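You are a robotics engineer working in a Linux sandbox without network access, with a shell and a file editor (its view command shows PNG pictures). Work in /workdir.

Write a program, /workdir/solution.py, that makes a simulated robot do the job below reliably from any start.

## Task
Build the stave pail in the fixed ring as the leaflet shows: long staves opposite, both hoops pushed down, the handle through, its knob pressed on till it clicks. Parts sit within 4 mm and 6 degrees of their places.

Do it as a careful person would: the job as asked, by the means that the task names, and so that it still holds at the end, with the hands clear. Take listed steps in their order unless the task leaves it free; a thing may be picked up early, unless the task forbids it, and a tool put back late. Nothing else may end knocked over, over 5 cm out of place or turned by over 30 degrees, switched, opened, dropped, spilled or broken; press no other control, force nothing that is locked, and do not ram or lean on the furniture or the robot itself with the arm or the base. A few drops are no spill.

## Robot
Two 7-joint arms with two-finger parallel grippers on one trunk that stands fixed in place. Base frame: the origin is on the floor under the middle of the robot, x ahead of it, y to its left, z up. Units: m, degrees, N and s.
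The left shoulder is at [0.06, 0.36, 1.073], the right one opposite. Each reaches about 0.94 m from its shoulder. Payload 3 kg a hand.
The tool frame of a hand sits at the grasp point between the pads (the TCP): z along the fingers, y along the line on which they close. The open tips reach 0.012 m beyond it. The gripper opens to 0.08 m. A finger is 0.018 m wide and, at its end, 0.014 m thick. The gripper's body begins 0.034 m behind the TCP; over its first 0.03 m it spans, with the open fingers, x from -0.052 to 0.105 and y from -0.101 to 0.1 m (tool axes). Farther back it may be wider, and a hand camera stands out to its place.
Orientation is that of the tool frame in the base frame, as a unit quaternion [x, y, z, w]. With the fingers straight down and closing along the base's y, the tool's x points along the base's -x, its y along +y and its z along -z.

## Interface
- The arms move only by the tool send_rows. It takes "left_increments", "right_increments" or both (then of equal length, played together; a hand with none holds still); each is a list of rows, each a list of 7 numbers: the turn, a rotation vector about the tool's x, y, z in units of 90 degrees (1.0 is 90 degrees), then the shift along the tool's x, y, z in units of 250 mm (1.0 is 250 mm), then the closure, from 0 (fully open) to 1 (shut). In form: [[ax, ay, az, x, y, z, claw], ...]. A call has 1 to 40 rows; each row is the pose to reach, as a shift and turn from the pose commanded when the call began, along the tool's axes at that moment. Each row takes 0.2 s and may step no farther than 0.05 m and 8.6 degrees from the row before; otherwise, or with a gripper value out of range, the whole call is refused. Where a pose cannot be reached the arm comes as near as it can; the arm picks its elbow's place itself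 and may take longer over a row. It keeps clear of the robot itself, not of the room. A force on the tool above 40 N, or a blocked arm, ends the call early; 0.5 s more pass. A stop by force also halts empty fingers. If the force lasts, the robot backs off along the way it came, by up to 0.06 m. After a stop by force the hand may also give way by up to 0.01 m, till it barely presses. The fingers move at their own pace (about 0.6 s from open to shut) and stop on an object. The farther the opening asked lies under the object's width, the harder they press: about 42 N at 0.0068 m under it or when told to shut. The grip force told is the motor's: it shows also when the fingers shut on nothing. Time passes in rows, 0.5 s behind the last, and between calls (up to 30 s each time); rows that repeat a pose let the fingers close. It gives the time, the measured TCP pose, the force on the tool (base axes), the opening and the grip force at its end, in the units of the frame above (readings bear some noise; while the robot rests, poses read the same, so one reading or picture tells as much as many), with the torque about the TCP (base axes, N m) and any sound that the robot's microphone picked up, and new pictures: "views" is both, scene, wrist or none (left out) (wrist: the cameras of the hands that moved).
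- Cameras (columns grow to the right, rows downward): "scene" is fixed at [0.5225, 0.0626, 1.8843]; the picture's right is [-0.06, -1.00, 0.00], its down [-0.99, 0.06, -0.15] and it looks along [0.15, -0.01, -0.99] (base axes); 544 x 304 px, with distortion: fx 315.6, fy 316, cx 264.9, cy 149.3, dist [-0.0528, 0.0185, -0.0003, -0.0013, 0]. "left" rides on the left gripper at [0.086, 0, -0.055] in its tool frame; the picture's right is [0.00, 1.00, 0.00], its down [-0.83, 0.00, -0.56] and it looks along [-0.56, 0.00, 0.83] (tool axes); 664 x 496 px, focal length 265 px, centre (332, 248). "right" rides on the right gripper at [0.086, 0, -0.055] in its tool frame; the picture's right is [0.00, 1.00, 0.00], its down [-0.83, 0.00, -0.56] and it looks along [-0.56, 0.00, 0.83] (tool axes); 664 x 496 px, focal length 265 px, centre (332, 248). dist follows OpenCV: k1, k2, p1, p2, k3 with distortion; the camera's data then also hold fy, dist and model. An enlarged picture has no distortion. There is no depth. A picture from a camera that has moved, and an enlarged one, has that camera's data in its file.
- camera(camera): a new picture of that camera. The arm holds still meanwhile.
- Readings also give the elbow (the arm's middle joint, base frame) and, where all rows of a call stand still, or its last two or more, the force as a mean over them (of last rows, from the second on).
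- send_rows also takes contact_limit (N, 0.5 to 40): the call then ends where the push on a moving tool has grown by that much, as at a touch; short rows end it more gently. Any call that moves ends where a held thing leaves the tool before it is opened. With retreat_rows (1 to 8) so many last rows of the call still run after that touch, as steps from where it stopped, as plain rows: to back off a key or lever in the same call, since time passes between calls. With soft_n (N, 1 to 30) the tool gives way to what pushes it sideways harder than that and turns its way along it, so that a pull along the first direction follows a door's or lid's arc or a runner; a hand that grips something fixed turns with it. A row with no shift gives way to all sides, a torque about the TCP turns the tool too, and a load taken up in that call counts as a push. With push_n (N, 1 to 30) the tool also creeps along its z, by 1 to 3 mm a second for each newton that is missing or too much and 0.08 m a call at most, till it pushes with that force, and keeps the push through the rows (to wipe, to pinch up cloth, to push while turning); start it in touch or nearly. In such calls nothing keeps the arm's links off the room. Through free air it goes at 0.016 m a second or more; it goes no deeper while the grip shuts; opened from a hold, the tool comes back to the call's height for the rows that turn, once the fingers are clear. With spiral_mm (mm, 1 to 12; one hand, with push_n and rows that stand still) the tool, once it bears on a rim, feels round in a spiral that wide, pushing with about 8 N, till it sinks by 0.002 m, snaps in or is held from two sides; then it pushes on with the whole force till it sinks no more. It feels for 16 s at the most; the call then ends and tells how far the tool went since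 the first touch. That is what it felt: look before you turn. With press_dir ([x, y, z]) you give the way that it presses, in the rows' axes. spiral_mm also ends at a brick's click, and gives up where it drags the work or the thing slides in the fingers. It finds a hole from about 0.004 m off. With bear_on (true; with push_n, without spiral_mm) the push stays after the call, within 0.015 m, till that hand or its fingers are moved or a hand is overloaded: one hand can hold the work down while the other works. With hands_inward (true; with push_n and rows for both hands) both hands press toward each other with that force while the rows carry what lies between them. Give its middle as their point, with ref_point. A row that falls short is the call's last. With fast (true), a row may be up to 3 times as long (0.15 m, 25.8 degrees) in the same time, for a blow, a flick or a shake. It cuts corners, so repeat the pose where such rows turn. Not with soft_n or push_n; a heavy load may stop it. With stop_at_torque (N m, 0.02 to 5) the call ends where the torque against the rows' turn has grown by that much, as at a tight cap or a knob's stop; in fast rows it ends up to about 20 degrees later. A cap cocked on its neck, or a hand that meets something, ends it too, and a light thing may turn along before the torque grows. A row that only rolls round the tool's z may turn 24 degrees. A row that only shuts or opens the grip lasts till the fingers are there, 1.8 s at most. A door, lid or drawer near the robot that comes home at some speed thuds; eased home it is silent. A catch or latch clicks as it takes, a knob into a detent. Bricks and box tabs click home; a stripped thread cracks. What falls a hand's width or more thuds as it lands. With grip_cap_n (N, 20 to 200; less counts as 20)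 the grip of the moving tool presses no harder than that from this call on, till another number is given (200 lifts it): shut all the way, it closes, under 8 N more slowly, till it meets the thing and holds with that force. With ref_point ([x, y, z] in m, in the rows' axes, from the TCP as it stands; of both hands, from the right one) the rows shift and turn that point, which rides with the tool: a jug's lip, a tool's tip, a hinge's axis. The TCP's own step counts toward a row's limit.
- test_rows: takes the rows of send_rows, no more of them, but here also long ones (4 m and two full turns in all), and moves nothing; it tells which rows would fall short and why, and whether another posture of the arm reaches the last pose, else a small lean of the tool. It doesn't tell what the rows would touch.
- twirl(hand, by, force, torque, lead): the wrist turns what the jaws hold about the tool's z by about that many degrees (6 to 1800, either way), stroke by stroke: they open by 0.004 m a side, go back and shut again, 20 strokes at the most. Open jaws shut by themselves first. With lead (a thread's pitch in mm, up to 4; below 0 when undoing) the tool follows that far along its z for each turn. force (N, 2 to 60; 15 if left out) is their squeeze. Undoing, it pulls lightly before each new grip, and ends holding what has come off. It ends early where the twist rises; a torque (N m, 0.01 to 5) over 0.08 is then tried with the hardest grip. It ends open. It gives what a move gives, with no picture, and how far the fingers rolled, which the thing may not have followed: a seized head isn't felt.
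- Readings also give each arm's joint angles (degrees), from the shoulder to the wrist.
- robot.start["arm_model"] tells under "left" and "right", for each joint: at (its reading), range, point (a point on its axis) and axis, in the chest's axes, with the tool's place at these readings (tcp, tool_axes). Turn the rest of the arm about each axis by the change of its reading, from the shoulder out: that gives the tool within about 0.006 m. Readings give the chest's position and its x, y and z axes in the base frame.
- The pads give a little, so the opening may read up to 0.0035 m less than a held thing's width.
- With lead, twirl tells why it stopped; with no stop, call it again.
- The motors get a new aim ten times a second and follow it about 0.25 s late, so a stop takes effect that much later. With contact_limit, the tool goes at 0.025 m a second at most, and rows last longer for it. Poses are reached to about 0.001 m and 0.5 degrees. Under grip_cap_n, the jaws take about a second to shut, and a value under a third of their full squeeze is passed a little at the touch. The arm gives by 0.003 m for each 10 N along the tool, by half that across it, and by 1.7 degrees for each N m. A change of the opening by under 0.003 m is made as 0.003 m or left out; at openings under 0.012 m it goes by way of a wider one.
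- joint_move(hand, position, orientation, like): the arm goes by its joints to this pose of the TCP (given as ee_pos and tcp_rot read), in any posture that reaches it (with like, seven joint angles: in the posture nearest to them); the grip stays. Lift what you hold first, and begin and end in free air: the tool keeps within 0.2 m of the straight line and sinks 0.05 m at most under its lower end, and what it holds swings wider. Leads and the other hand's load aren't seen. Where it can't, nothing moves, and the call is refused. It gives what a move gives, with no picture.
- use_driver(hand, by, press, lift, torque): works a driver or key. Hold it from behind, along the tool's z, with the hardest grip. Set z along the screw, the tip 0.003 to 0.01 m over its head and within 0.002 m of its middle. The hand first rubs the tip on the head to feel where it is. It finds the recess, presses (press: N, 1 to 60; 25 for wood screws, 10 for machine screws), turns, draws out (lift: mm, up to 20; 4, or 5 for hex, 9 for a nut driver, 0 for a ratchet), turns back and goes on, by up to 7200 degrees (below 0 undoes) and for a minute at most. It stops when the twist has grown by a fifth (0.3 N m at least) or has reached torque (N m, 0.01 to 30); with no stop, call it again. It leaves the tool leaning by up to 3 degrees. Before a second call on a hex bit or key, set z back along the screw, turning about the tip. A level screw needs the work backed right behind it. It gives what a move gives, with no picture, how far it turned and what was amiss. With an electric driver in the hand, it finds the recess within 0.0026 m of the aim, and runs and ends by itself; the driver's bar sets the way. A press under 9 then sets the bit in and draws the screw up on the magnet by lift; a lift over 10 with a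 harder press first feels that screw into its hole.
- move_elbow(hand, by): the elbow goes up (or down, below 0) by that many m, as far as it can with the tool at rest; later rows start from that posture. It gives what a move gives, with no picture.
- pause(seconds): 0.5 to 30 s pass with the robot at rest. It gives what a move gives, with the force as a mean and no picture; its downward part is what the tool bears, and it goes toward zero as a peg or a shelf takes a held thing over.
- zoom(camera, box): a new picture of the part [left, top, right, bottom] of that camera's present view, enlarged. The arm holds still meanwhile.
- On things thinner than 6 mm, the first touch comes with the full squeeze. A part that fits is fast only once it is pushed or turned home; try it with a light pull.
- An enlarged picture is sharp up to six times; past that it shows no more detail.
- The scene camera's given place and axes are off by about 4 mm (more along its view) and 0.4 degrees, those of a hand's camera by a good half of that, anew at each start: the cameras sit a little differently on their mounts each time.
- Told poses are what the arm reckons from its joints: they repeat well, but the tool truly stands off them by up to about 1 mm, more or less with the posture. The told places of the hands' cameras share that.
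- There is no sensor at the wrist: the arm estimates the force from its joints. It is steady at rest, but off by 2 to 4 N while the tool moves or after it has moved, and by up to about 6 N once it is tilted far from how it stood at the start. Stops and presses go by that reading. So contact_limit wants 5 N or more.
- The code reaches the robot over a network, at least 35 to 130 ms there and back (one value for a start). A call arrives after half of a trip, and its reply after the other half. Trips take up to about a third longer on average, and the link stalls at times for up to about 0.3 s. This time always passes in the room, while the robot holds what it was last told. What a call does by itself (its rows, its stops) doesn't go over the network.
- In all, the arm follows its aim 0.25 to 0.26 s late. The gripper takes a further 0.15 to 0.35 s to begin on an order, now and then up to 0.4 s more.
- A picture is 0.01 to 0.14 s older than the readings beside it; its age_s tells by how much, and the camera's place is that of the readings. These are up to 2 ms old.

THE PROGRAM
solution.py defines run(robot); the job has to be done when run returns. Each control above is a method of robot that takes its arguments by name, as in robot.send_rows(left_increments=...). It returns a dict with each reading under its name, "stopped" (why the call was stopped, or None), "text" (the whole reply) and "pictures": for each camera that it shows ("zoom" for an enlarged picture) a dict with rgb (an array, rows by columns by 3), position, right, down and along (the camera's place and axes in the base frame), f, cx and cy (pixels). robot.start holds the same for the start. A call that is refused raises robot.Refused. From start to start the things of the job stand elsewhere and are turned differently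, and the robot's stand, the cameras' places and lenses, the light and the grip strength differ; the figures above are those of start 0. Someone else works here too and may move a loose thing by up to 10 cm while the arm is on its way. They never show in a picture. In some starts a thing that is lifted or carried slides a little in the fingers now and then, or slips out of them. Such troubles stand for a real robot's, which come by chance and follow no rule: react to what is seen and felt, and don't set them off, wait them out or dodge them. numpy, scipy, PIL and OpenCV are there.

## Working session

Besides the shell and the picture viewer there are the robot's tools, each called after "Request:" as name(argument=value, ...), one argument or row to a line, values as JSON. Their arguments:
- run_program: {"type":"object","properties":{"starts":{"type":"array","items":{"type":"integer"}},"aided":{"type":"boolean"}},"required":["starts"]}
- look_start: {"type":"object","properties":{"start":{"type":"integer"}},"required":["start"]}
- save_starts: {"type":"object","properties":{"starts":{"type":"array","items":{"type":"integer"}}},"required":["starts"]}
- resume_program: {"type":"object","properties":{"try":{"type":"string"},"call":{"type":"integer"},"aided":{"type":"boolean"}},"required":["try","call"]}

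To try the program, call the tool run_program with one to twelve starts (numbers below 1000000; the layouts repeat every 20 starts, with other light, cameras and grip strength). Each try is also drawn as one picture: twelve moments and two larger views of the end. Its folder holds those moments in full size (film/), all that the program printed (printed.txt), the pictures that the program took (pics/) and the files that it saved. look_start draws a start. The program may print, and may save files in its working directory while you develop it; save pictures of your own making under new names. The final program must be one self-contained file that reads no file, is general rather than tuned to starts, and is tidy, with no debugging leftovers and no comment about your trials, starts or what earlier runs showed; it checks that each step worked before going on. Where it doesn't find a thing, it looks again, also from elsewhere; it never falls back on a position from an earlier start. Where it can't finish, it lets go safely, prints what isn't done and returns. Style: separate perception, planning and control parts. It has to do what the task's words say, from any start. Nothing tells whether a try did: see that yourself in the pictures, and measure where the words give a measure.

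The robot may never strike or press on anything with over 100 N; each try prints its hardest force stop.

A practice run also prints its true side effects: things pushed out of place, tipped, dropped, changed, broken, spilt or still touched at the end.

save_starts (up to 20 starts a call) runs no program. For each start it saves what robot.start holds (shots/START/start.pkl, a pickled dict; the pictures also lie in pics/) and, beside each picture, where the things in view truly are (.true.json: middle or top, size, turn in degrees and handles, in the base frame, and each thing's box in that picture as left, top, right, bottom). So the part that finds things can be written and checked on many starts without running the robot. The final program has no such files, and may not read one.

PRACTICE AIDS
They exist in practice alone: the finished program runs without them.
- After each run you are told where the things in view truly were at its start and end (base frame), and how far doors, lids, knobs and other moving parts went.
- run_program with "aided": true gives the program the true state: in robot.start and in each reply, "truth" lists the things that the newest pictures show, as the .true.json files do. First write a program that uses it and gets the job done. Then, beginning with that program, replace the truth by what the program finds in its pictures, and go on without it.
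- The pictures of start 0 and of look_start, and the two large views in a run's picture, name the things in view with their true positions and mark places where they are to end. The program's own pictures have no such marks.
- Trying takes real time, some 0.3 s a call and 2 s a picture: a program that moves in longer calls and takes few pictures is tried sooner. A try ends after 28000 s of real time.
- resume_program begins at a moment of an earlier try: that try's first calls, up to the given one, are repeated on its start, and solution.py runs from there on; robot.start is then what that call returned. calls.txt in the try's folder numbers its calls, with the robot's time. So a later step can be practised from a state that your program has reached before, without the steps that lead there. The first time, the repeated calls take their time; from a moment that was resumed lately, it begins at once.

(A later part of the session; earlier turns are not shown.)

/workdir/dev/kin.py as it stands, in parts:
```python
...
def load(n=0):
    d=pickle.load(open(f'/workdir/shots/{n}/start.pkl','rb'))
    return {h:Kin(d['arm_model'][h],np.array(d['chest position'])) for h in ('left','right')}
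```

```bash
cd /workdir; ls; ls dev; wc -l dev/*.py; cat dev/base.py dev/b2.py
```

```text
dev
pics
runs
shots
solution.py
start0
b2.py
b3.py
base.py
chk.py
enumg.py
geo.py
kin.py
mk.sh
mont.py
opt.py
opt2.py
opt3.py
opt4.py
t1.py
t2.py
t3.py
t4.py
t5.py
t6.py
t7.py
t8.py
t9.py
   68 dev/b2.py
   68 dev/b3.py
   64 dev/base.py
    3 dev/chk.py
   60 dev/enumg.py
    7 dev/geo.py
   25 dev/kin.py
   11 dev/mont.py
   48 dev/opt.py
   26 dev/opt2.py
   23 dev/opt3.py
   28 dev/opt4.py
   26 dev/t1.py
   18 dev/t2.py
    8 dev/t3.py
   19 dev/t4.py
   14 dev/t5.py
   40 dev/t6.py
   14 dev/t7.py
   24 dev/t8.py
   19 dev/t9.py
  613 total
import numpy as np, cv2, math
from scipy.spatial.transform import Rotation as Rot, Slerp

def unit(v):
    v=np.asarray(v,float); return v/np.linalg.norm(v)
def rot(axis,deg):
    return Rot.from_rotvec(unit(axis)*math.radians(deg)).as_matrix()
def frame(z,y):
    z=unit(z); y=np.asarray(y,float); y=unit(y-z*(y@z)); return np.column_stack([np.cross(y,z),y,z])
DOWN=frame([0,0,-1],[0,1,0])
CAM_P=np.array([0.086,0,-0.055]); CAM_A=unit([-0.5618,0,0.8272])

VERB=True
np.set_printoptions(suppress=True,precision=4,linewidth=200)
class Arm:
    def __init__(s,robot,name):
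        s.robot=robot; s.name=name; s.claw=0.0; s.read(robot.start); s.cp,s.cR=s.p.copy(),s.R.copy()
        s.claw=float(np.clip(1-s.width/0.08,0,1)) if s.grip<5 else 1.0
    def read(s,r):
        n=s.name; s.last=r
        s.p=np.array(r[n+'_ee_pos']); s.R=Rot.from_quat(r[n+'_tcp_rot']).as_matrix()
        s.f=np.array(r[n+'_wrist_force']); s.width=r[n+'_gripper_width']; s.grip=r[n+'_grasp_force']; s.q=np.array(r[n+'_joint angles'])
        s.tq=np.array(r[n+'_torque'])
    def rows(s,poses,claw):
        out=[]
        for p,R in poses:
            out.append([*(Rot.from_matrix(s.cR.T@R).as_rotvec()/(np.pi/2)),*(s.cR.T@(p-s.cp)/0.25),claw])
        return [[float(x) for x in r] for r in out]
    def line(s,p,R,step=0.03,turn=7):
        rv=Rot.from_matrix(s.cR.T@R).as_rotvec()
        n=max(1,int(np.ceil(max(np.linalg.norm(p-s.cp)/step,np.degrees(np.linalg.norm(rv))/turn))))
        return [(s.cp+(p-s.cp)*t,s.cR@Rot.from_rotvec(rv*t).as_matrix()) for t in np.arange(1,n+1)/n]
    def play(s,poses,claw=None,**kw):
        if claw is not None: s.claw=claw
        while poses:
            part,poses=poses[:40],poses[40:]
            r=s.robot.send_rows(**{s.name+'_increments':s.rows(part,s.claw)},**kw); s.read(r)
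            if r['stopped']:
                s.cp,s.cR=s.p.copy(),s.R.copy(); break
            s.cp,s.cR=part[-1][0].copy(),part[-1][1].copy()
        return r
    def go(s,p,R=None,claw=None,step=0.03,turn=7,hold=0,**kw):
        R=s.cR if R is None else R; p=np.asarray(p,float)
        ps=s.line(p,R,step,turn); ps+=[ps[-1]]*hold
        r=s.play(ps,claw,**kw)
        e=np.linalg.norm(s.p-p); a=np.degrees(Rot.from_matrix(s.R.T@R).magnitude())
        if VERB or r['stopped'] or e>0.003: print(s.name,'go',np.round(p,4),'err %.1fmm %.1fdeg'%(e*1e3,a),'F',s.f,'w',s.width,'q',s.q,r['stopped'] or '')
        if VERB and (e>0.003 or a>2): print('   TEXT',[l for l in r['text'].split('\n') if not l.startswith(('left_','right_','chest','time'))])
        return r
    def jm(s,p,R,like=None):
        kw={} if like is None else dict(like=[float(x) for x in like])
        r=s.robot.joint_move(hand=s.name,position=[float(x) for x in p],orientation=[float(x) for x in Rot.from_matrix(R).as_quat()],**kw)
        s.read(r); s.cp,s.cR=np.array(p,float),R.copy(); print(s.name,'jm',s.p,s.q,r['stopped']); return r
    def look(s): return s.robot.camera(camera=s.name)['pictures'][s.name]
    def zoom(s,pt,size,name=None):
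        c=s.cp+s.cR@CAM_P; al=s.cR@CAM_A; ri=s.cR[:,1]; dn=np.cross(al,ri); d=np.asarray(pt)-c
        u=332+265*(d@ri)/(d@al); v=248+265*(d@dn)/(d@al); h=265*size/2/(d@al)
        box=[max(0,u-h),max(0,v-h*.747),min(664,u+h),min(496,v+h*.747)]
        return s.robot.zoom(camera=s.name,box=[int(round(b)) for b in box])['pictures']['zoom']
def cam_pose(cam,target,yaxis):
    """tool pose that puts the camera at cam looking at target, picture-right along yaxis"""
    al=unit(np.asarray(target,float)-cam); y=np.asarray(yaxis,float); y=unit(y-al*(y@al))
    Rc=np.column_stack([y,np.cross(al,y),al]); Tc=np.column_stack([[0,1,0],np.cross(CAM_A,[0,1,0]),CAM_A])
    R=Rc@Tc.T; return np.asarray(cam)-R@CAM_P,R
LEAN=math.tan(math.radians(3))
def T4(p=(0,0,0),R=np.eye(3)):
    T=np.eye(4); T[:3,:3]=R; T[:3,3]=p; return T
def Rz(d): return rot([0,0,1],d)
SH={'left':np.array([0.06,0.36,1.073]),'right':np.array([0.06,-0.36,1.073])}
def margin(hand,T):
    d=T[:3,3]-SH[hand]; a=d@T[:3,2]; b=np.linalg.norm(d-a*T[:3,2]); return 0.719-np.hypot(a-.207,b-.088)
def split(R,hand='right'):
    z=R[:,2]; ax=np.cross([0,0,-1.],z); s=np.linalg.norm(ax); tv=ax/s*math.atan2(s,-z[2]) if s>1e-9 else np.zeros(3)
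    M=Rot.from_rotvec(-tv).as_matrix()@R@DOWN.T; yaw=math.degrees(math.atan2(M[1,0],M[0,0]))
    lo=120 if hand=='right' else 240
    return tv,(yaw+lo)%360-lo
def join(tv,yaw): return Rot.from_rotvec(tv).as_matrix()@Rz(yaw)@DOWN
def _line(s,p,R,step=0.03,turn=7):
    t0,y0=split(s.cR,s.name); t1,y1=split(R,s.name)
    n=max(1,int(np.ceil(max(np.linalg.norm(p-s.cp)/step,np.hypot(np.degrees(np.linalg.norm(t1-t0)),y1-y0)/turn*1.0))))
    while True:
        ps=[(s.cp+(p-s.cp)*t,join(t0+(t1-t0)*t,y0+(y1-y0)*t)) for t in np.arange(1,n+1)/n]
        Rs=[s.cR]+[x[1] for x in ps]
        if max(np.degrees(Rot.from_matrix(a.T@b).magnitude()) for a,b in zip(Rs,Rs[1:]))<8.3: return ps
        n+=1
Arm.line=_line
def _play(s,poses,claw=None,**kw):
    if claw is not None: s.claw=claw
    while poses:
        k=0
        while k<min(40,len(poses)) and Rot.from_matrix(s.cR.T@poses[k][1]).magnitude()<2.6: k+=1
        part,poses=poses[:k],poses[k:]
        r=s.robot.send_rows(**{s.name+'_increments':s.rows(part,s.claw)},**kw); s.read(r)
        if r['stopped'] or 'out of reach' in r['text']:
            if not r['stopped']: print([l for l in r['text'].split('\n') if 'out of reach' in l])
            s.cp,s.cR=s.p.copy(),s.R.copy(); break
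        s.cp,s.cR=part[-1][0].copy(),part[-1][1].copy()
        if np.linalg.norm(s.f)<6 and (np.linalg.norm(s.p-s.cp)>0.0015): s.cp,s.cR=s.p.copy(),s.R.copy()
    return r
Arm.play=_play
def to(A,T,dz=0,back=0,**kw): return A.go(T[:3,3]+[0,0,dz]-back*T[:3,2],T[:3,:3],**kw)
UP=unit([-LEAN,0,1]); NRM=unit([1,0,LEAN]); TAN=np.array([0,1.,0])
def face(phi,flip,off,depth=0.012):
    h=0.125-depth+0.012
    return T4([0.0746-LEAN*h,off,h],frame(rot(NRM,phi)@-UP,NRM*flip))
def edge(psi,flip,off,h):
    return T4([0.0755-LEAN*h+off,0,h],frame(rot(TAN,psi)@-UP,TAN*flip))
C=(0.81,0.1)
def slot(az,rs=0,beta=0,side=0,dr=0):
    piv=np.array([0.079,0,0.008]); d=Rz(18*side)@[1,0,0]; Q=rot(np.cross([0,0,1],d),-beta)
    return T4([C[0],C[1],0.755+rs],Rz(az))@T4(piv-Q@piv+d*dr,Q)
def rack(x,y): return T4([x+(0.0706 if x>.8 else 0.0728),y,0.748],Rz(180))
def cl(w): return 1-w/0.08
def report(robot,tag,near=0.13):
    r=robot.camera(camera='scene'); out=[]
    for t in r['truth']:
        c=np.array(t['centre']); d=c[:2]-C
        if np.linalg.norm(d)<near and t['name']!='pail bottom':
            if 'stave' in t['name']: out.append('%s az%.0f r%.1f z%.3f t%d y%d'%(t['name'][0],np.degrees(np.arctan2(d[1],d[0])),np.linalg.norm(d)*1e3,t['foot_top_z'][0],t['tilt'],t['yaw']))
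            else: out.append('%s %s t%d %s'%(t['name'],t['centre'],t['tilt'],t['foot_top_z']))
        elif t['name']=='pail bottom' and (np.linalg.norm(d)>0.0005 or t['yaw']!=-90): out.append('B %s %s'%(t['centre'],t['yaw']))
    print(tag,' | '.join(out)); return r
def park(A):
    A.go([0.5,0.45 if A.name=='left' else -0.45,1.05],DOWN,step=0.045,turn=8)
def arms(robot): return Arm(robot,'left'),Arm(robot,'right')

def fine(A,T,**kw):
    to(A,T,**kw)
    for _ in range(2):
        if np.linalg.norm(A.p-T[:3,3])<0.0003 and Rot.from_matrix(A.R.T@T[:3,:3]).magnitude()<0.003: break
        A.cp,A.cR=A.p.copy(),A.R.copy(); to(A,T,hold=1)
def up(T,dz,back=0): S=T.copy(); S[:3,3]+=np.array([0,0,dz])-back*T[:3,2]; return S
```

```bash
cd /workdir; cat dev/b3.py dev/kin.py dev/chk.py dev/mk.sh dev/mont.py
```

```text
from scipy.optimize import least_squares
S18,C18=math.sin(math.radians(18)),math.cos(math.radians(18))
def r_out(h): return 0.0841-LEAN*h-0.0023*(h>0.0275)-0.0023*(h>0.0915)
def r_in(h): return np.where(h<0.012,0.0753,0.0698-LEAN*h)
def stave_cloud(H):
    P=[]
    for h in np.r_[np.arange(0,H-.002,0.005),H]:
        w=np.interp(h,[0,0.177,0.186,0.19],[1,1,0.8,0.45]); ri=float(r_in(h))
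        for a in np.radians(np.linspace(-17.8,17.8,7 if h==H or h==0 else 3))*w:
            P+=[[ri,ri*np.tan(a),h],[r_out(h)*np.cos(a),r_out(h)*np.sin(a),h]]
    return np.array(P)
CLOUD={0.125:stave_cloud(0.125),0.19:stave_cloud(0.19)}
def ap(T,P): return P@T[:3,:3].T+T[:3,3]
def inv_ap(T,P): return (P-T[:3,3])@T[:3,:3]
def combine(D):
    D=np.array(D); return np.linalg.norm(np.maximum(D,0),axis=0)+np.minimum(D.max(0),0)
def stave_dist(P,H):
    x,y,h=P.T; hc=np.clip(h,0,H)
    return combine([np.maximum(r_in(hc)-x,np.hypot(x,y)-r_out(hc)),np.abs(y)*C18-x*S18+0.00025,np.maximum(h-H,-h)])
def box(Q,lo,hi):
    lo=np.array(lo);hi=np.array(hi); return combine((np.abs(Q-(lo+hi)/2)-(hi-lo)/2).T)
def hand_parts(Q,w):
    S=Q.copy(); S[:,1]=np.abs(S[:,1])
    B=S.copy(); B[:,0]=np.abs(B[:,0])-0.22*np.clip(-0.034-B[:,2],0,0.06)*np.clip(1.25-B[:,1]/0.09,0,1)
    return np.array([box(B,(-1,-.102,-.11),(.019,.102,-.034)),box(Q,(-.052,-.019,-.085),(-.02,.019,-.046)),box(Q,(.072,-.014,-.086),(.11,.014,-.05)),box(Q,(.02,-.006,-.1),(.08,.006,-.068)),
       box(S,(-.009,w/2,-.008),(.009,w/2+.014,.012)),box(S,(-.0105,w/2,-.018),(.0105,w/2+.02,-.008)),box(S,(-.011,w/2,-.034),(.011,w/2+.026,-.018)),box(Q,(-.044,-.044,-.3),(.044,.044,-.1))])
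def hand_dist(T,w,P): return hand_parts(inv_ap(T,P),w).min(0)
def cloud(standing): return np.concatenate([ap(T,CLOUD[H]) for T,H in standing])
def held_gaps(S,H,standing):
    own=ap(S,CLOUD[H]); return np.concatenate([stave_dist(inv_ap(S,cloud(standing)),H)]+[stave_dist(inv_ap(T,own),h) for T,h in standing])
FOOT=np.array([0.079,0,0.008])
def displaced(S0,x,dz):
    Q=Rot.from_rotvec([x[2],x[3],0]).as_matrix()
    return S0@T4(FOOT-Q@FOOT+[x[0],x[1],dz],Q)
def ladder(hand,S0,x0,dz0,G,H,w,standing,top):
    obst=cloud(standing); out=[displaced(S0,x0,dz0)]; x=np.array(x0,float); log=[]
    for dz in np.r_[np.arange(dz0+.008,0.035,.008),np.arange(0.04,top+.001,0.015)]:
        want=np.interp(dz,[0.012,0.03,0.06],[0.0002,0.002,0.005]); free=np.interp(dz,[0.016,0.03],[3,0.03]); prev=x
        def res(x):
            S=displaced(S0,x,dz); T=S@G
            return np.r_[np.maximum(0.008-hand_dist(T,w,obst),0)*.3,np.maximum(want-held_gaps(S,H,standing),0)*.5,10*max(0.004-margin(hand,T),0),
                         (x-prev)*[.15,.15,.015,.015],(x[:2]-x0[:2])*free,x[2:]*.003]
        x=least_squares(res,x,x_scale=[1,1,8,8],diff_step=None,max_nfev=25).x
        S=displaced(S0,x,dz); out.append(S); T=S@G
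        log.append('dz%3.0f d(%.1f %.1f) tilt(%.1f %.1f) hand %.1f stave %.1f m %.1f'%(dz*1e3,x[0]*1e3,x[1]*1e3,np.degrees(x[2]),np.degrees(x[3]),hand_dist(T,w,obst).min()*1e3,held_gaps(S,H,standing).min()*1e3,margin(hand,T)*1e3))
    return out,log
def release(hand,S0,flip,dz,standing,kt=1.0,x0=(0,0,0,0)):
    obst=cloud(standing); obst=obst[obst[:,2]>0.85]
    def unpack(v): return np.array([0.0008,0,v[0],v[1]]),face(np.degrees(v[2]),flip,v[3])
    def res(v):
        x,G=unpack(v); S=displaced(S0,x,dz); T=S@G; g=held_gaps(S,0.125,standing)
        return np.r_[max(0.007-hand_dist(T,0.016,obst).min(),0),3*max(0.0002-g.min(),0),10*max(0.004-margin(hand,T),0),v*np.array([.03*kt,.02*kt,.004,.1])]
    best=min((least_squares(res,[0,b,p,0],x_scale=[8,8,8,1],bounds=([-.3,-.3,-.6,-.012],[.3,.3,.6,.012])) for b in (0,-.15) for p in (-.3,0,.3)),key=lambda r:r.cost)
    x,G=unpack(best.x); S=displaced(S0,x,dz); T=S@G; hp=hand_parts(inv_ap(T,obst),0.016).min(1)
    return x,G,'tilt(%.1f %.1f) phi %.1f off %.1f hand %.1f(p%d) stave %.1f m %.1f yaw %.0f'%(*np.degrees(best.x[:3]),best.x[3]*1e3,hp.min()*1e3,hp.argmin(),held_gaps(S,.125,standing).min()*1e3,margin(hand,T)*1e3,split(T[:3,:3],hand)[1])
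def nudge(hand,S0,R0,standing,w=0.024,depth=0.007,short=0.002):
    obst=cloud(standing); obst=obst[obst[:,2]>0.85]; own=ap(S0,CLOUD[0.125]); own=own[own[:,2]>0.85]
    side=-np.sign(R0[:,1]@S0[:3,0])
    def pose(v):
        R=Rot.from_rotvec(v[:3]).as_matrix()@R0
        tips=np.array([[x,side*w/2,0.012] for x in (-.009,.009)])@R.T
        h=0.125-depth; tip=ap(S0,np.array([float(r_in(h))-short,v[3],h]))
        return T4(tip-tips.mean(0)-S0[:3,0]*abs((tips[0]-tips[1])@S0[:3,0])/2,R)
    def res(v):
        T=pose(v); return np.r_[max(0.007-hand_dist(T,w,obst).min(),0),10*max(0.003-margin(hand,T),0),v*[.004,.004,.004,.1]]
    b=min((least_squares(res,[0,0,y,0],x_scale=[8,8,8,1],bounds=([-.4,-.4,-.45,-.012],[.4,.4,.45,.012])) for y in (-.3,0,.3)),key=lambda r:r.cost)
    T=pose(b.x); hp=hand_parts(inv_ap(T,obst),w).min(1)
    return T,'rot %s off %.1f hand %.1f(p%d) m %.1f own %.1f'%(np.round(np.degrees(b.x[:3]),1),b.x[3]*1e3,hp.min()*1e3,hp.argmin(),margin(hand,T)*1e3,hand_dist(T,w,own).min()*1e3)
import numpy as np, pickle
from scipy.spatial.transform import Rotation as Rot
class Kin:
    def __init__(s,m,chest):
        s.at=np.array(m['at']); s.rng=np.array(m['range']); s.pt=np.array(m['point'])+chest; s.ax=np.array(m['axis']); s.ax/=np.linalg.norm(s.ax,axis=1)[:,None]
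        s.tcp=np.array(m['tcp'])+chest; s.R0=Rot.from_matrix(np.array(m['tool_axes']).T).as_matrix()
    def fk(s,q):
        R=np.eye(3); t=np.zeros(3); P=[];A=[]
        Rs=Rot.from_rotvec(s.ax*np.radians(q-s.at)[:,None]).as_matrix()
        for i in range(7):
            P.append(R@s.pt[i]+t); A.append(R@s.ax[i])
            t=t+R@(s.pt[i]-Rs[i]@s.pt[i]); R=R@Rs[i]
        return R@s.tcp+t,R@s.R0,np.array(P),np.array(A)
    def ik(s,p,R,q,it=100,margin=3):
        q=np.array(q,float)
        for _ in range(it):
            x,Rr,P,A=s.fk(q); e=np.r_[p-x,0.3*Rot.from_matrix(R@Rr.T).as_rotvec()]
            if np.linalg.norm(e)<1e-4: break
            J=np.r_[np.cross(A,x-P).T,0.3*A.T]
            d=J.T@np.linalg.solve(J@J.T+1e-4*np.eye(6),e); d*=min(1,0.3/np.abs(d).max())
            q=np.clip(q+np.degrees(d),s.rng[:,0]+margin,s.rng[:,1]-margin)
        return q,np.linalg.norm(e)
def load(n=0):
    d=pickle.load(open(f'/workdir/shots/{n}/start.pkl','rb'))
    return {h:Kin(d['arm_model'][h],np.array(d['chest position'])) for h in ('left','right')}
import sys; sys.path.insert(0,'/workdir/dev')
exec(open('/workdir/dev/base.py').read()); exec(open('/workdir/dev/b2.py').read())
exec(open('/workdir/dev/b3.py').read())
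#!/bin/bash
cd /workdir; cat "$@" > solution.py
import sys,glob
from PIL import Image,ImageDraw
def mont(fs,cols=3,w=544,out='/workdir/pics/m.png'):
    ims=[Image.open(f).convert('RGB') for f in fs]; ims=[i.resize((w,int(i.height*w/i.width)),Image.LANCZOS) for i in ims]
    h=max(i.height for i in ims); rows=(len(ims)+cols-1)//cols
    W=Image.new('RGB',(w*cols,h*rows))
    for k,(i,f) in enumerate(zip(ims,fs)):
        ImageDraw.Draw(i).text((3,3),f.split('/')[-1][:-4],fill=(255,255,0)); W.paste(i,(k%cols*w,k//cols*h))
    W.save(out)
if __name__=='__main__':
    mont(sys.argv[3:],int(sys.argv[1]),int(sys.argv[2]))
```

```bash
cd /workdir; for f in t2 t6 t7 t8 t9; do echo "#### $f"; cat dev/$f.py; done
```

```text
#### t2
VERB=False
def longs(robot,L,A):
    park(L)
    G=edge(42,-1,0,0.165); P=rack(0.854,-0.263)@G
    to(A,P,dz=0.06,claw=0); to(A,P,step=0.015); to(A,P,claw=1)
    to(A,P,dz=0.06,step=0.015); to(A,P,dz=0.15)
    S=slot(-90)@G
    to(A,S,dz=0.12); to(A,S,dz=0.025); to(A,S,dz=0.001,step=0.004,contact_limit=8); print(A.f)
    to(A,S,dz=0.001,claw=0.1); to(A,S,back=0.05); report(robot,'long1'); to(A,S,back=0.05,dz=0.1); park(A)
    G=edge(68,1,0,0.17); P=rack(0.854,-0.097)@G
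    L.go([.6,.2,1.1],Rz(-170)@DOWN,step=.045,turn=8)
    to(L,P,dz=0.12,back=0.06,claw=0); to(L,P,back=0.04);  to(L,P,step=0.015); to(L,P,claw=1); print(L.q,L.width)
    to(L,P,dz=0.06,step=0.015); to(L,P,dz=0.24)
    S=slot(90)@G
    to(L,S,dz=0.24); to(L,S,dz=0.025); to(L,S,dz=0.001,step=0.004,contact_limit=8); print(L.f,L.q)
    to(L,S,dz=0.001,claw=0.1); to(L,S,back=0.05); report(robot,'long2'); to(L,S,back=0.05,dz=0.1); park(L)
def run(robot):
    L,A=arms(robot); longs(robot,L,A); report(robot,'end')
#### t6
VERB=False
def PR(T): return T[:3,3],T[:3,:3]
def dense(A,Ts,step=0.02):
    cp,cR=A.cp,A.cR; out=[]
    for T in Ts:
        out+=A.line(*PR(T),step,7); A.cp,A.cR=PR(T)
    A.cp,A.cR=cp,cR; return out
def pick(A,P):
    to(A,P,dz=0.16,claw=0.65,step=.045,turn=8); fine(A,up(P,.03)); to(A,P,step=0.015); to(A,P,claw=1); to(A,P,dz=0.06,step=0.015); to(A,P,dz=0.15)
    if not .008<A.width<.012: print('LOST',A.width); raise SystemExit
def stage(A,x,y):
    G=face(0,1,0,0.016); pick(A,rack(x,y)@G); P=rack(0.6485,-0.09)@G
    to(A,P,dz=0.15); fine(A,up(P,0.04)); to(A,P,dz=0.002,step=0.005,contact_limit=7); to(A,P,dz=0.002,claw=0.65); to(A,P,dz=0.1); park(A)
def place(robot,A,src,az,flip,dz,st):
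    S0=slot(az); x,G,s=release(A.name,S0,flip,dz,st); print(az,s)
    Ss,_=ladder(A.name,S0,x,dz,G,.125,.016,st,0.21); Ts=[S@G for S in Ss[::-1]]
    P=rack(*src)@G; pick(A,P); q=A.q; to(A,P,dz=0.22)
    A.go([0.72,0.05,1.10],Ts[0][:3,:3],step=.045,turn=8); to(A,Ts[0]); A.cp,A.cR=A.p.copy(),A.R.copy()
    A.play(dense(A,Ts[:-4])); fine(A,Ts[-5])
    r=A.play(dense(A,Ts[-4:],0.004),contact_limit=7); print(r['stopped'],'e',np.round((A.p-Ts[-1][:3,3])*1e3,1),'q7',q[6],A.q[6])
    T=T4(A.cp,A.cR)
    if x[3]<-0.05:
        N,s=nudge(A.name,S0,T[:3,:3],st); to(A,T,claw=cl(0.017),hold=2); report(robot,'open') if 0 else 0
        to(A,N,claw=cl(0.024),step=0.003,turn=2,hold=1); T=N
        to(A,T,back=0.025,step=0.008)
    else:
        to(A,T,claw=cl(0.018),hold=2); to(A,T,dz=0.003,back=0.025,step=0.008)
    to(A,T,back=0.09); A.go([0.72,0.05,1.10]); park(A); report(robot,'done')
    st.append((S0,.125))
def run(robot):
    L,A=arms(robot); st=[(slot(90),.19),(slot(-90),.19)]
    ST=(0.6485,-0.09)
    place(robot,L,(0.649,-0.097),-54,-1,.009,st)
    stage(A,0.649,-0.18); place(robot,L,ST,-18,-1,.006,st)
    stage(A,0.649,-0.263); place(robot,L,ST,54,1,.009,st)
    stage(A,0.717,-0.097); place(robot,L,ST,18,-1,.009,st)
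    place(robot,A,(0.717,-0.18),234,1,.005,st)
    stage(A,0.717,-0.263); place(robot,L,ST,126,-1,.005,st)
    place(robot,A,(0.785,-0.097),198,-1,.004,st)
    stage(A,0.785,-0.18); place(robot,L,ST,162,-1,.004,st)
#### t7
VERB=False
def snd(r): return [l for l in r['text'].split('\n') if not l.startswith(('left','right','chest','time'))]
def hoopgrip(r,phi,flip,z):
    return T4([r,0,z],frame(rot([1,0,0],phi)@[0,0,-1.],[flip,0,0]))
def run(robot):
    L,A=arms(robot); tr={t['name']:t for t in robot.start['truth']}
    for name,r,h in (('broad hoop',0.0824,0.018),('narrow hoop',0.0769,0.012)):
        c=tr[name]['centre']; G=hoopgrip(r,0,-1,0.014); P=T4([c[0],c[1],0.74],Rz(180))@G
        to(L,P,dz=0.15,claw=0.6,step=.045,turn=8); fine(L,up(P,.03)); to(L,P,step=0.015); to(L,P,claw=1); print(L.width,L.grip,L.q)
        to(L,P,dz=0.05,step=0.015); L.go([P[0,3]-.03,P[1,3],1.0])
        S=T4([C[0],C[1],0.88],Rz(180))@G
        to(L,S,dz=0.11); report(robot,'above') if 0 else print([(t['centre'],t['tilt']) for t in robot.camera(camera='left')['truth'] if t['name']==name])
        fine(L,up(S,.08)); to(L,S,dz=0.02,step=0.015); r=to(L,S,step=0.005,contact_limit=6)
        r=to(L,S,claw=cl(0.012),hold=4); print(snd(r)); to(L,S,dz=0.12); park(L); report(robot,name)
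#### t8
VERB=False
def snd(r): return [l for l in r['text'].split('\n') if not l.startswith(('left','right','chest','time'))]
def tru(r,*names): return [(t['name'],t['centre'],t['tilt'],t['yaw']) for t in r['truth'] if t['name'] in names]
def run(robot):
    L,A=arms(robot); tr={t['name']:t for t in robot.start['truth']}
    R=rot([1,0,0],-40)@Rz(90)@DOWN; print(R[:,2],R[:,0])
    P=T4([0.644,0.213,0.758]-0.003*R[:,2],R)
    to(L,P,dz=0.12,claw=0.5,step=.045,turn=8); fine(L,up(P,.03)); L.zoom([0.644,0.2,0.758],0.1); to(L,P,step=0.015); to(L,P,claw=1); print(L.width,L.grip,L.q)
    to(L,P,dz=0.1,step=0.015); L.look()
    S=T4([0.811,0.172+0.011,0.919]-0.003*R[:,2],R)
    L.go(P[:3,3]+[0,0.15,0.17]); L.go(S[:3,3]+[0,0.19,0]); fine(L,T4(S[:3,3]+[0,0.165,0],R))
    p,Rc=cam_pose(np.array([0.60,0.0,1.04]),[0.81,0.17,0.92],[-0.6,0.8,0]); print(p,split(Rc),margin('right',T4(p,Rc)))
    A.go(p,Rc,step=.045,turn=8); A.zoom([0.81,0.17,0.92],0.1); print(tru(robot.camera(camera='right'),'pail handle','long stave'))
    for d in (0.15,0.13,0.04,0.02,0.002):
        L.go(S[:3,3]+[0,d,0],step=0.005,contact_limit=6); print(d,L.f,tru(robot.camera(camera='right'),'pail handle','long stave'))
    A.zoom([0.81,0.03,0.92],0.08)
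    k=tr['handle knob']['centre']; K=T4([k[0],k[1],0.757],Rz(90)@DOWN)
    to(A,K,dz=0.12,claw=0.5,step=.045,turn=8); fine(A,up(K,.03)); A.zoom(k,0.06); to(A,K,step=0.015); to(A,K,claw=1); print(A.width)
    to(A,K,dz=0.12,step=0.015); A.zoom(A.cp,0.06)
    A.go([0.7,-0.1,0.97],rot([1,0,0],90)@Rz(90)@DOWN); print(A.q); A.zoom(A.cp,0.06)
    A.go([0.7,-0.1,1.0],rot([1,0,0],130)@Rz(90)@DOWN); print(A.q)
    c=robot.start['pictures']['scene']; d=A.p-np.array(c['position']); u=c['cx']+c['f']*(d@c['right'])/(d@c['along']); v=c['cy']+c['f']*(d@c['down'])/(d@c['along'])
    robot.zoom(camera='scene',box=[int(u-27),int(v-15),int(u+27),int(v+15)])
    t=A.last['time']; A.jm([0.5,-0.45,1.05],DOWN,[0,-15,0,138,0,57,-10]); print(A.last['time']-t,A.last['text'][-300:])
#### t9
VERB=False
def snd(r): return [l for l in r['text'].split('\n') if not l.startswith(('left','right','chest','time'))]
def tru(r,*names): return [(t['name'][-5:],t['centre'],t['tilt'],t['yaw']) for t in r['truth'] if t['name'] in names]
def run(robot):
    L,A=arms(robot)
    K=T4([0.671,0.014,0.757],Rz(31)@DOWN)
    A.go([0.62,-0.02,1.0],K[:3,:3]); to(A,K,dz=0.12,claw=0.5,step=.045,turn=8); fine(A,up(K,.03)); to(A,K,step=0.015); to(A,K,claw=1); print(A.width,A.f)
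    to(A,K,dz=0.12,step=0.015)
    R=rot([1,0,0],90)@Rz(-90)@DOWN
    A.go([0.68,-0.08,0.98]); A.go([0.75,-0.1,0.95],R); print(A.q)
    S=T4([0.8115,0.015-0.017,0.9195],R); to(A,S,back=0.03); fine(A,up(S,0,0.008)); A.zoom(A.cp+[0,0.02,0],0.07)
    y0=L.p[1]
    for d in np.arange(0,0.03,0.002):
        r=to(A,S,back=-d,hold=2); L.read(r); print('d%.0f'%(d*1e3),'R',A.p[1],A.f,'L',round((L.p[1]-y0)*1e3,1),L.f,snd(r))
        if L.p[1]-y0>0.0004: r=L.go(L.cp-[0,L.p[1]-y0,0],hold=2); print('   L',round((L.p[1]-y0)*1e3,1),L.f,snd(r))
        if snd(r) or A.f[1]<-33: break
    print(tru(robot.camera(camera='right'),'pail handle','long stave','handle knob')); A.zoom(A.cp+[0,0.02,0],0.07)
    A.go(A.p); L.go(L.p)
    A.go(A.cp,claw=0.5,hold=2); A.go(A.cp-[0,0.05,0]); L.go(L.cp,claw=0.5,hold=2); L.go(L.cp-0.06*L.cR[:,2]); A.zoom([0.81,0.02,0.92],0.07);  print(tru(robot.camera(camera='right'),'pail handle','long stave','handle knob'))
```

View /workdir/start0/pics/000_scene.png

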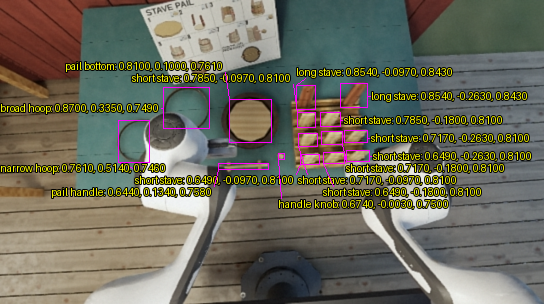

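```bash
cd /workdir; ls start0/pics shots/3 shots/3/pics; cat shots/3/pics/*scene.true.json | python3 -c "
import json,sys
d=json.load(sys.stdin)
for t in (d if isinstance(d,list) else d['things']): print(t)
"; python3 dev/mont.py 3 544 shots/3/pics/*.png shots/7/pics/*.png; python3 -c "
import pickle
d=pickle.load(open('shots/3/start.pkl','rb'))
for k,v in d.items():
    if k=='pictures':
        for c,p in v.items(): print(c,{a:(b if a!='rgb' else b.shape) for a,b in p.items()})
    elif k!='text': print(k,v)
"
```

```text
shots/3:
pics
start.pkl

shots/3/pics:
000_left.json
000_left.png
000_left.true.json
000_right.json
000_right.png
000_right.true.json
000_scene.json
000_scene.png
000_scene.true.json

start0/pics:
000_left.json
000_left.png
000_right.json
000_right.png
000_scene.json
000_scene.png
{'name': 'long stave', 'centre': [0.854, -0.263, 0.843], 'size': [0.024, 0.051, 0.19], 'yaw': -180.0, 'tilt': 0, 'foot_top_z': [0.748, 0.938], 'box': [336, 127, 364, 154]}
{'name': 'short stave', 'centre': [0.785, -0.18, 0.81], 'size': [0.021, 0.051, 0.125], 'yaw': -180.0, 'tilt': 0, 'foot_top_z': [0.748, 0.873], 'box': [310, 147, 331, 165]}
{'name': 'short stave', 'centre': [0.785, -0.097, 0.81], 'size': [0.021, 0.051, 0.125], 'yaw': -180.0, 'tilt': 0, 'foot_top_z': [0.748, 0.873], 'box': [288, 140, 306, 159]}
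{'name': 'short stave', 'centre': [0.717, -0.263, 0.81], 'size': [0.021, 0.051, 0.125], 'yaw': -180.0, 'tilt': 0, 'foot_top_z': [0.748, 0.873], 'box': [328, 172, 351, 189]}
{'name': 'short stave', 'centre': [0.717, -0.18, 0.81], 'size': [0.021, 0.051, 0.125], 'yaw': -180.0, 'tilt': 0, 'foot_top_z': [0.748, 0.873], 'box': [306, 166, 327, 183]}
{'name': 'long stave', 'centre': [0.854, -0.097, 0.843], 'size': [0.024, 0.051, 0.19], 'yaw': -180.0, 'tilt': 0, 'foot_top_z': [0.748, 0.938], 'box': [293, 113, 313, 142]}
{'name': 'short stave', 'centre': [0.717, -0.097, 0.81], 'size': [0.021, 0.051, 0.125], 'yaw': -180.0, 'tilt': 0, 'foot_top_z': [0.748, 0.873], 'box': [284, 159, 301, 177]}
{'name': 'short stave', 'centre': [0.649, -0.263, 0.81], 'size': [0.021, 0.051, 0.125], 'yaw': -180.0, 'tilt': 0, 'foot_top_z': [0.748, 0.873], 'box': [325, 193, 348, 208]}
{'name': 'short stave', 'centre': [0.649, -0.18, 0.81], 'size': [0.021, 0.051, 0.125], 'yaw': -180.0, 'tilt': 0, 'foot_top_z': [0.748, 0.873], 'box': [302, 185, 321, 201]}
{'name': 'short stave', 'centre': [0.649, -0.097, 0.81], 'size': [0.021, 0.051, 0.125], 'yaw': -180.0, 'tilt': 0, 'foot_top_z': [0.748, 0.873], 'box': [279, 178, 297, 195]}
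{'name': 'broad hoop', 'centre': [0.876, 0.328, 0.749], 'size': [0.167, 0.167, 0.018], 'yaw': -88.0, 'tilt': 0, 'foot_top_z': [0.74, 0.758], 'box': [176, 86, 217, 118]}
{'name': 'narrow hoop', 'centre': [0.692, 0.483, 0.746], 'size': [0.156, 0.156, 0.012], 'yaw': -90.0, 'tilt': 0, 'foot_top_z': [0.74, 0.752], 'box': [119, 119, 155, 157]}
{'name': 'pail handle', 'centre': [0.644, 0.134, 0.758], 'size': [0.022, 0.022, 0.18], 'yaw': 0.0, 'tilt': 90, 'foot_top_z': [0.745, 0.77], 'box': [217, 171, 248, 182]}
{'name': 'handle knob', 'centre': [0.693, -0.025, 0.75], 'size': [0.022, 0.022, 0.02], 'yaw': -7.0, 'tilt': 0, 'foot_top_z': [0.74, 0.76], 'box': [267, 171, 273, 177]}
{'name': 'pail bottom', 'centre': [0.81, 0.1, 0.761], 'size': [0.15, 0.158, 0.012], 'yaw': -90.0, 'tilt': 0, 'foot_top_z': [0.755, 0.767], 'box': [225, 116, 267, 154]}
stopped None
time 0.0
left_ee_pos [0.6181, 0.1286, 1.0426]
left_tcp_rot [0.0, 1.0, 0.0, 0.0]
left_wrist_force [0.0, 0.0, 0.0]
left_torque [0.0, 0.0, 0.0]
left_gripper_width 0.0801
left_grasp_force 0.0
left_joint angles [17.9, 11.1, 4.9, 108.5, -1.1, 60.5, 23.3]
left_elbow [0.192, 0.31, 1.367]
right_ee_pos [0.5624, -0.3335, 1.0128]
right_tcp_rot [0.0, 1.0, 0.0, 0.0]
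right_wrist_force [0.0, 0.0, 0.0]
right_torque [0.0, 0.0, 0.0]
right_gripper_width 0.0801
right_grasp_force 0.1
right_joint angles [1.1, -3.5, 1.9, 131.9, 0.2, 51.6, 2.9]
right_elbow [0.1232, -0.3561, 1.3929]
chest position [-0.0001, -0.0001, 1.0728]
chest axes [[1.0, 0.0, 0.0], [0.0, 1.0, 0.0], [0.0, 0.0, 1.0]]
scene {'position': array([ 0.4272, -0.0708,  1.8065]), 'right': array([ 0.2745, -0.9616,  0.    ]), 'down': array([-0.9097, -0.2597, -0.324 ]), 'along': array([ 0.3115,  0.0889, -0.9461]), 'f': 301.8, 'cx': 264.9, 'cy': 149.3, 'fy': 302.1, 'dist': array([-0.0528,  0.0185, -0.0003, -0.0013,  0.    ]), 'model': 'radial', 'age_s': 0.096, 'rgb': (304, 544, 3)}
right {'position': array([ 0.4757, -0.3343,  1.0669]), 'right': array([ 0.e+00,  1.e+00, -6.e-04]), 'down': array([8.276e-01, 3.000e-04, 5.614e-01]), 'along': array([ 5.614e-01, -5.000e-04, -8.276e-01]), 'f': 265.2, 'cx': 332.0, 'cy': 248.0, 'age_s': 0.097, 'rgb': (496, 664, 3)}
left {'position': array([0.5331, 0.1287, 1.0974]), 'right': array([-9.e-04,  1.e+00, -3.e-04]), 'down': array([0.8278, 0.0009, 0.561 ]), 'along': array([ 5.610e-01,  3.000e-04, -8.278e-01]), 'f': 265.2, 'cx': 332.0, 'cy': 248.0, 'age_s': 0.114, 'rgb': (496, 664, 3)}
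arm_model {'left': {'at': [17.89, 11.1, 4.92, 108.5, -1.08, 60.48, 23.28], 'range': [[-164.0, 164.0], [-99.0, 99.0], [-164.0, 164.0], [6.0, 174.0], [-164.0, 164.0], [-33.0, 179.0], [-209.0, 119.0]], 'point': [[0.06, 0.36, 0.0], [0.06, 0.36, 0.0], [0.1179, 0.3413, 0.3101], [0.1925, 0.3098, 0.2943], [0.5374, 0.1633, 0.1766], [0.5374, 0.1633, 0.1766], [0.6181, 0.1285, 0.0695]], 'axis': [[0.0, 0.0, -1.0], [0.3072, 0.9516, 0.0], [-0.1832, 0.0591, -0.9813], [0.3862, 0.9223, -0.0165], [-0.7992, 0.3435, 0.4933], [0.3948, 0.9188, -0.0001], [0.0006, -0.0001, 1.0]], 'slides': [False, False, False, False, False, False, False], 'tcp': [0.6181, 0.1286, -0.0305], 'tool_axes': [[-1.0, -0.0005, 0.0006], [-0.0005, 1.0, 0.0001], [-0.0006, 0.0001, -1.0]]}, 'right': {'at': [1.09, -3.55, 1.94, 131.93, 0.15, 51.63, 2.95], 'range': [[-164.0, 164.0], [-99.0, 99.0], [-164.0, 164.0], [6.0, 174.0], [-164.0, 164.0], [-33.0, 179.0], [-209.0, 119.0]], 'point': [[0.06, -0.36, 0.0], [0.06, -0.36, 0.0], [0.0404, -0.3604, 0.3154], [0.1227, -0.356, 0.3205], [0.4744, -0.3378, 0.1467], [0.4744, -0.3378, 0.1467], [0.5623, -0.3333, 0.0397]], 'axis': [[0.0, 0.0, 1.0], [-0.019, 0.9998, 0.0], [-0.0619, -0.0012, 0.9981], [-0.0527, 0.9986, -0.0021], [0.7828, 0.04, -0.6209], [-0.0511, 0.9987, 0.0], [-0.0003, 0.0, -1.0]], 'slides': [False, False, False, False, False, False, False], 'tcp': [0.5623, -0.3333, -0.0603], 'tool_axes': [[-1.0, 0.0004, 0.0003], [0.0004, 1.0, 0.0], [-0.0003, 0.0, -1.0]]}}
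```

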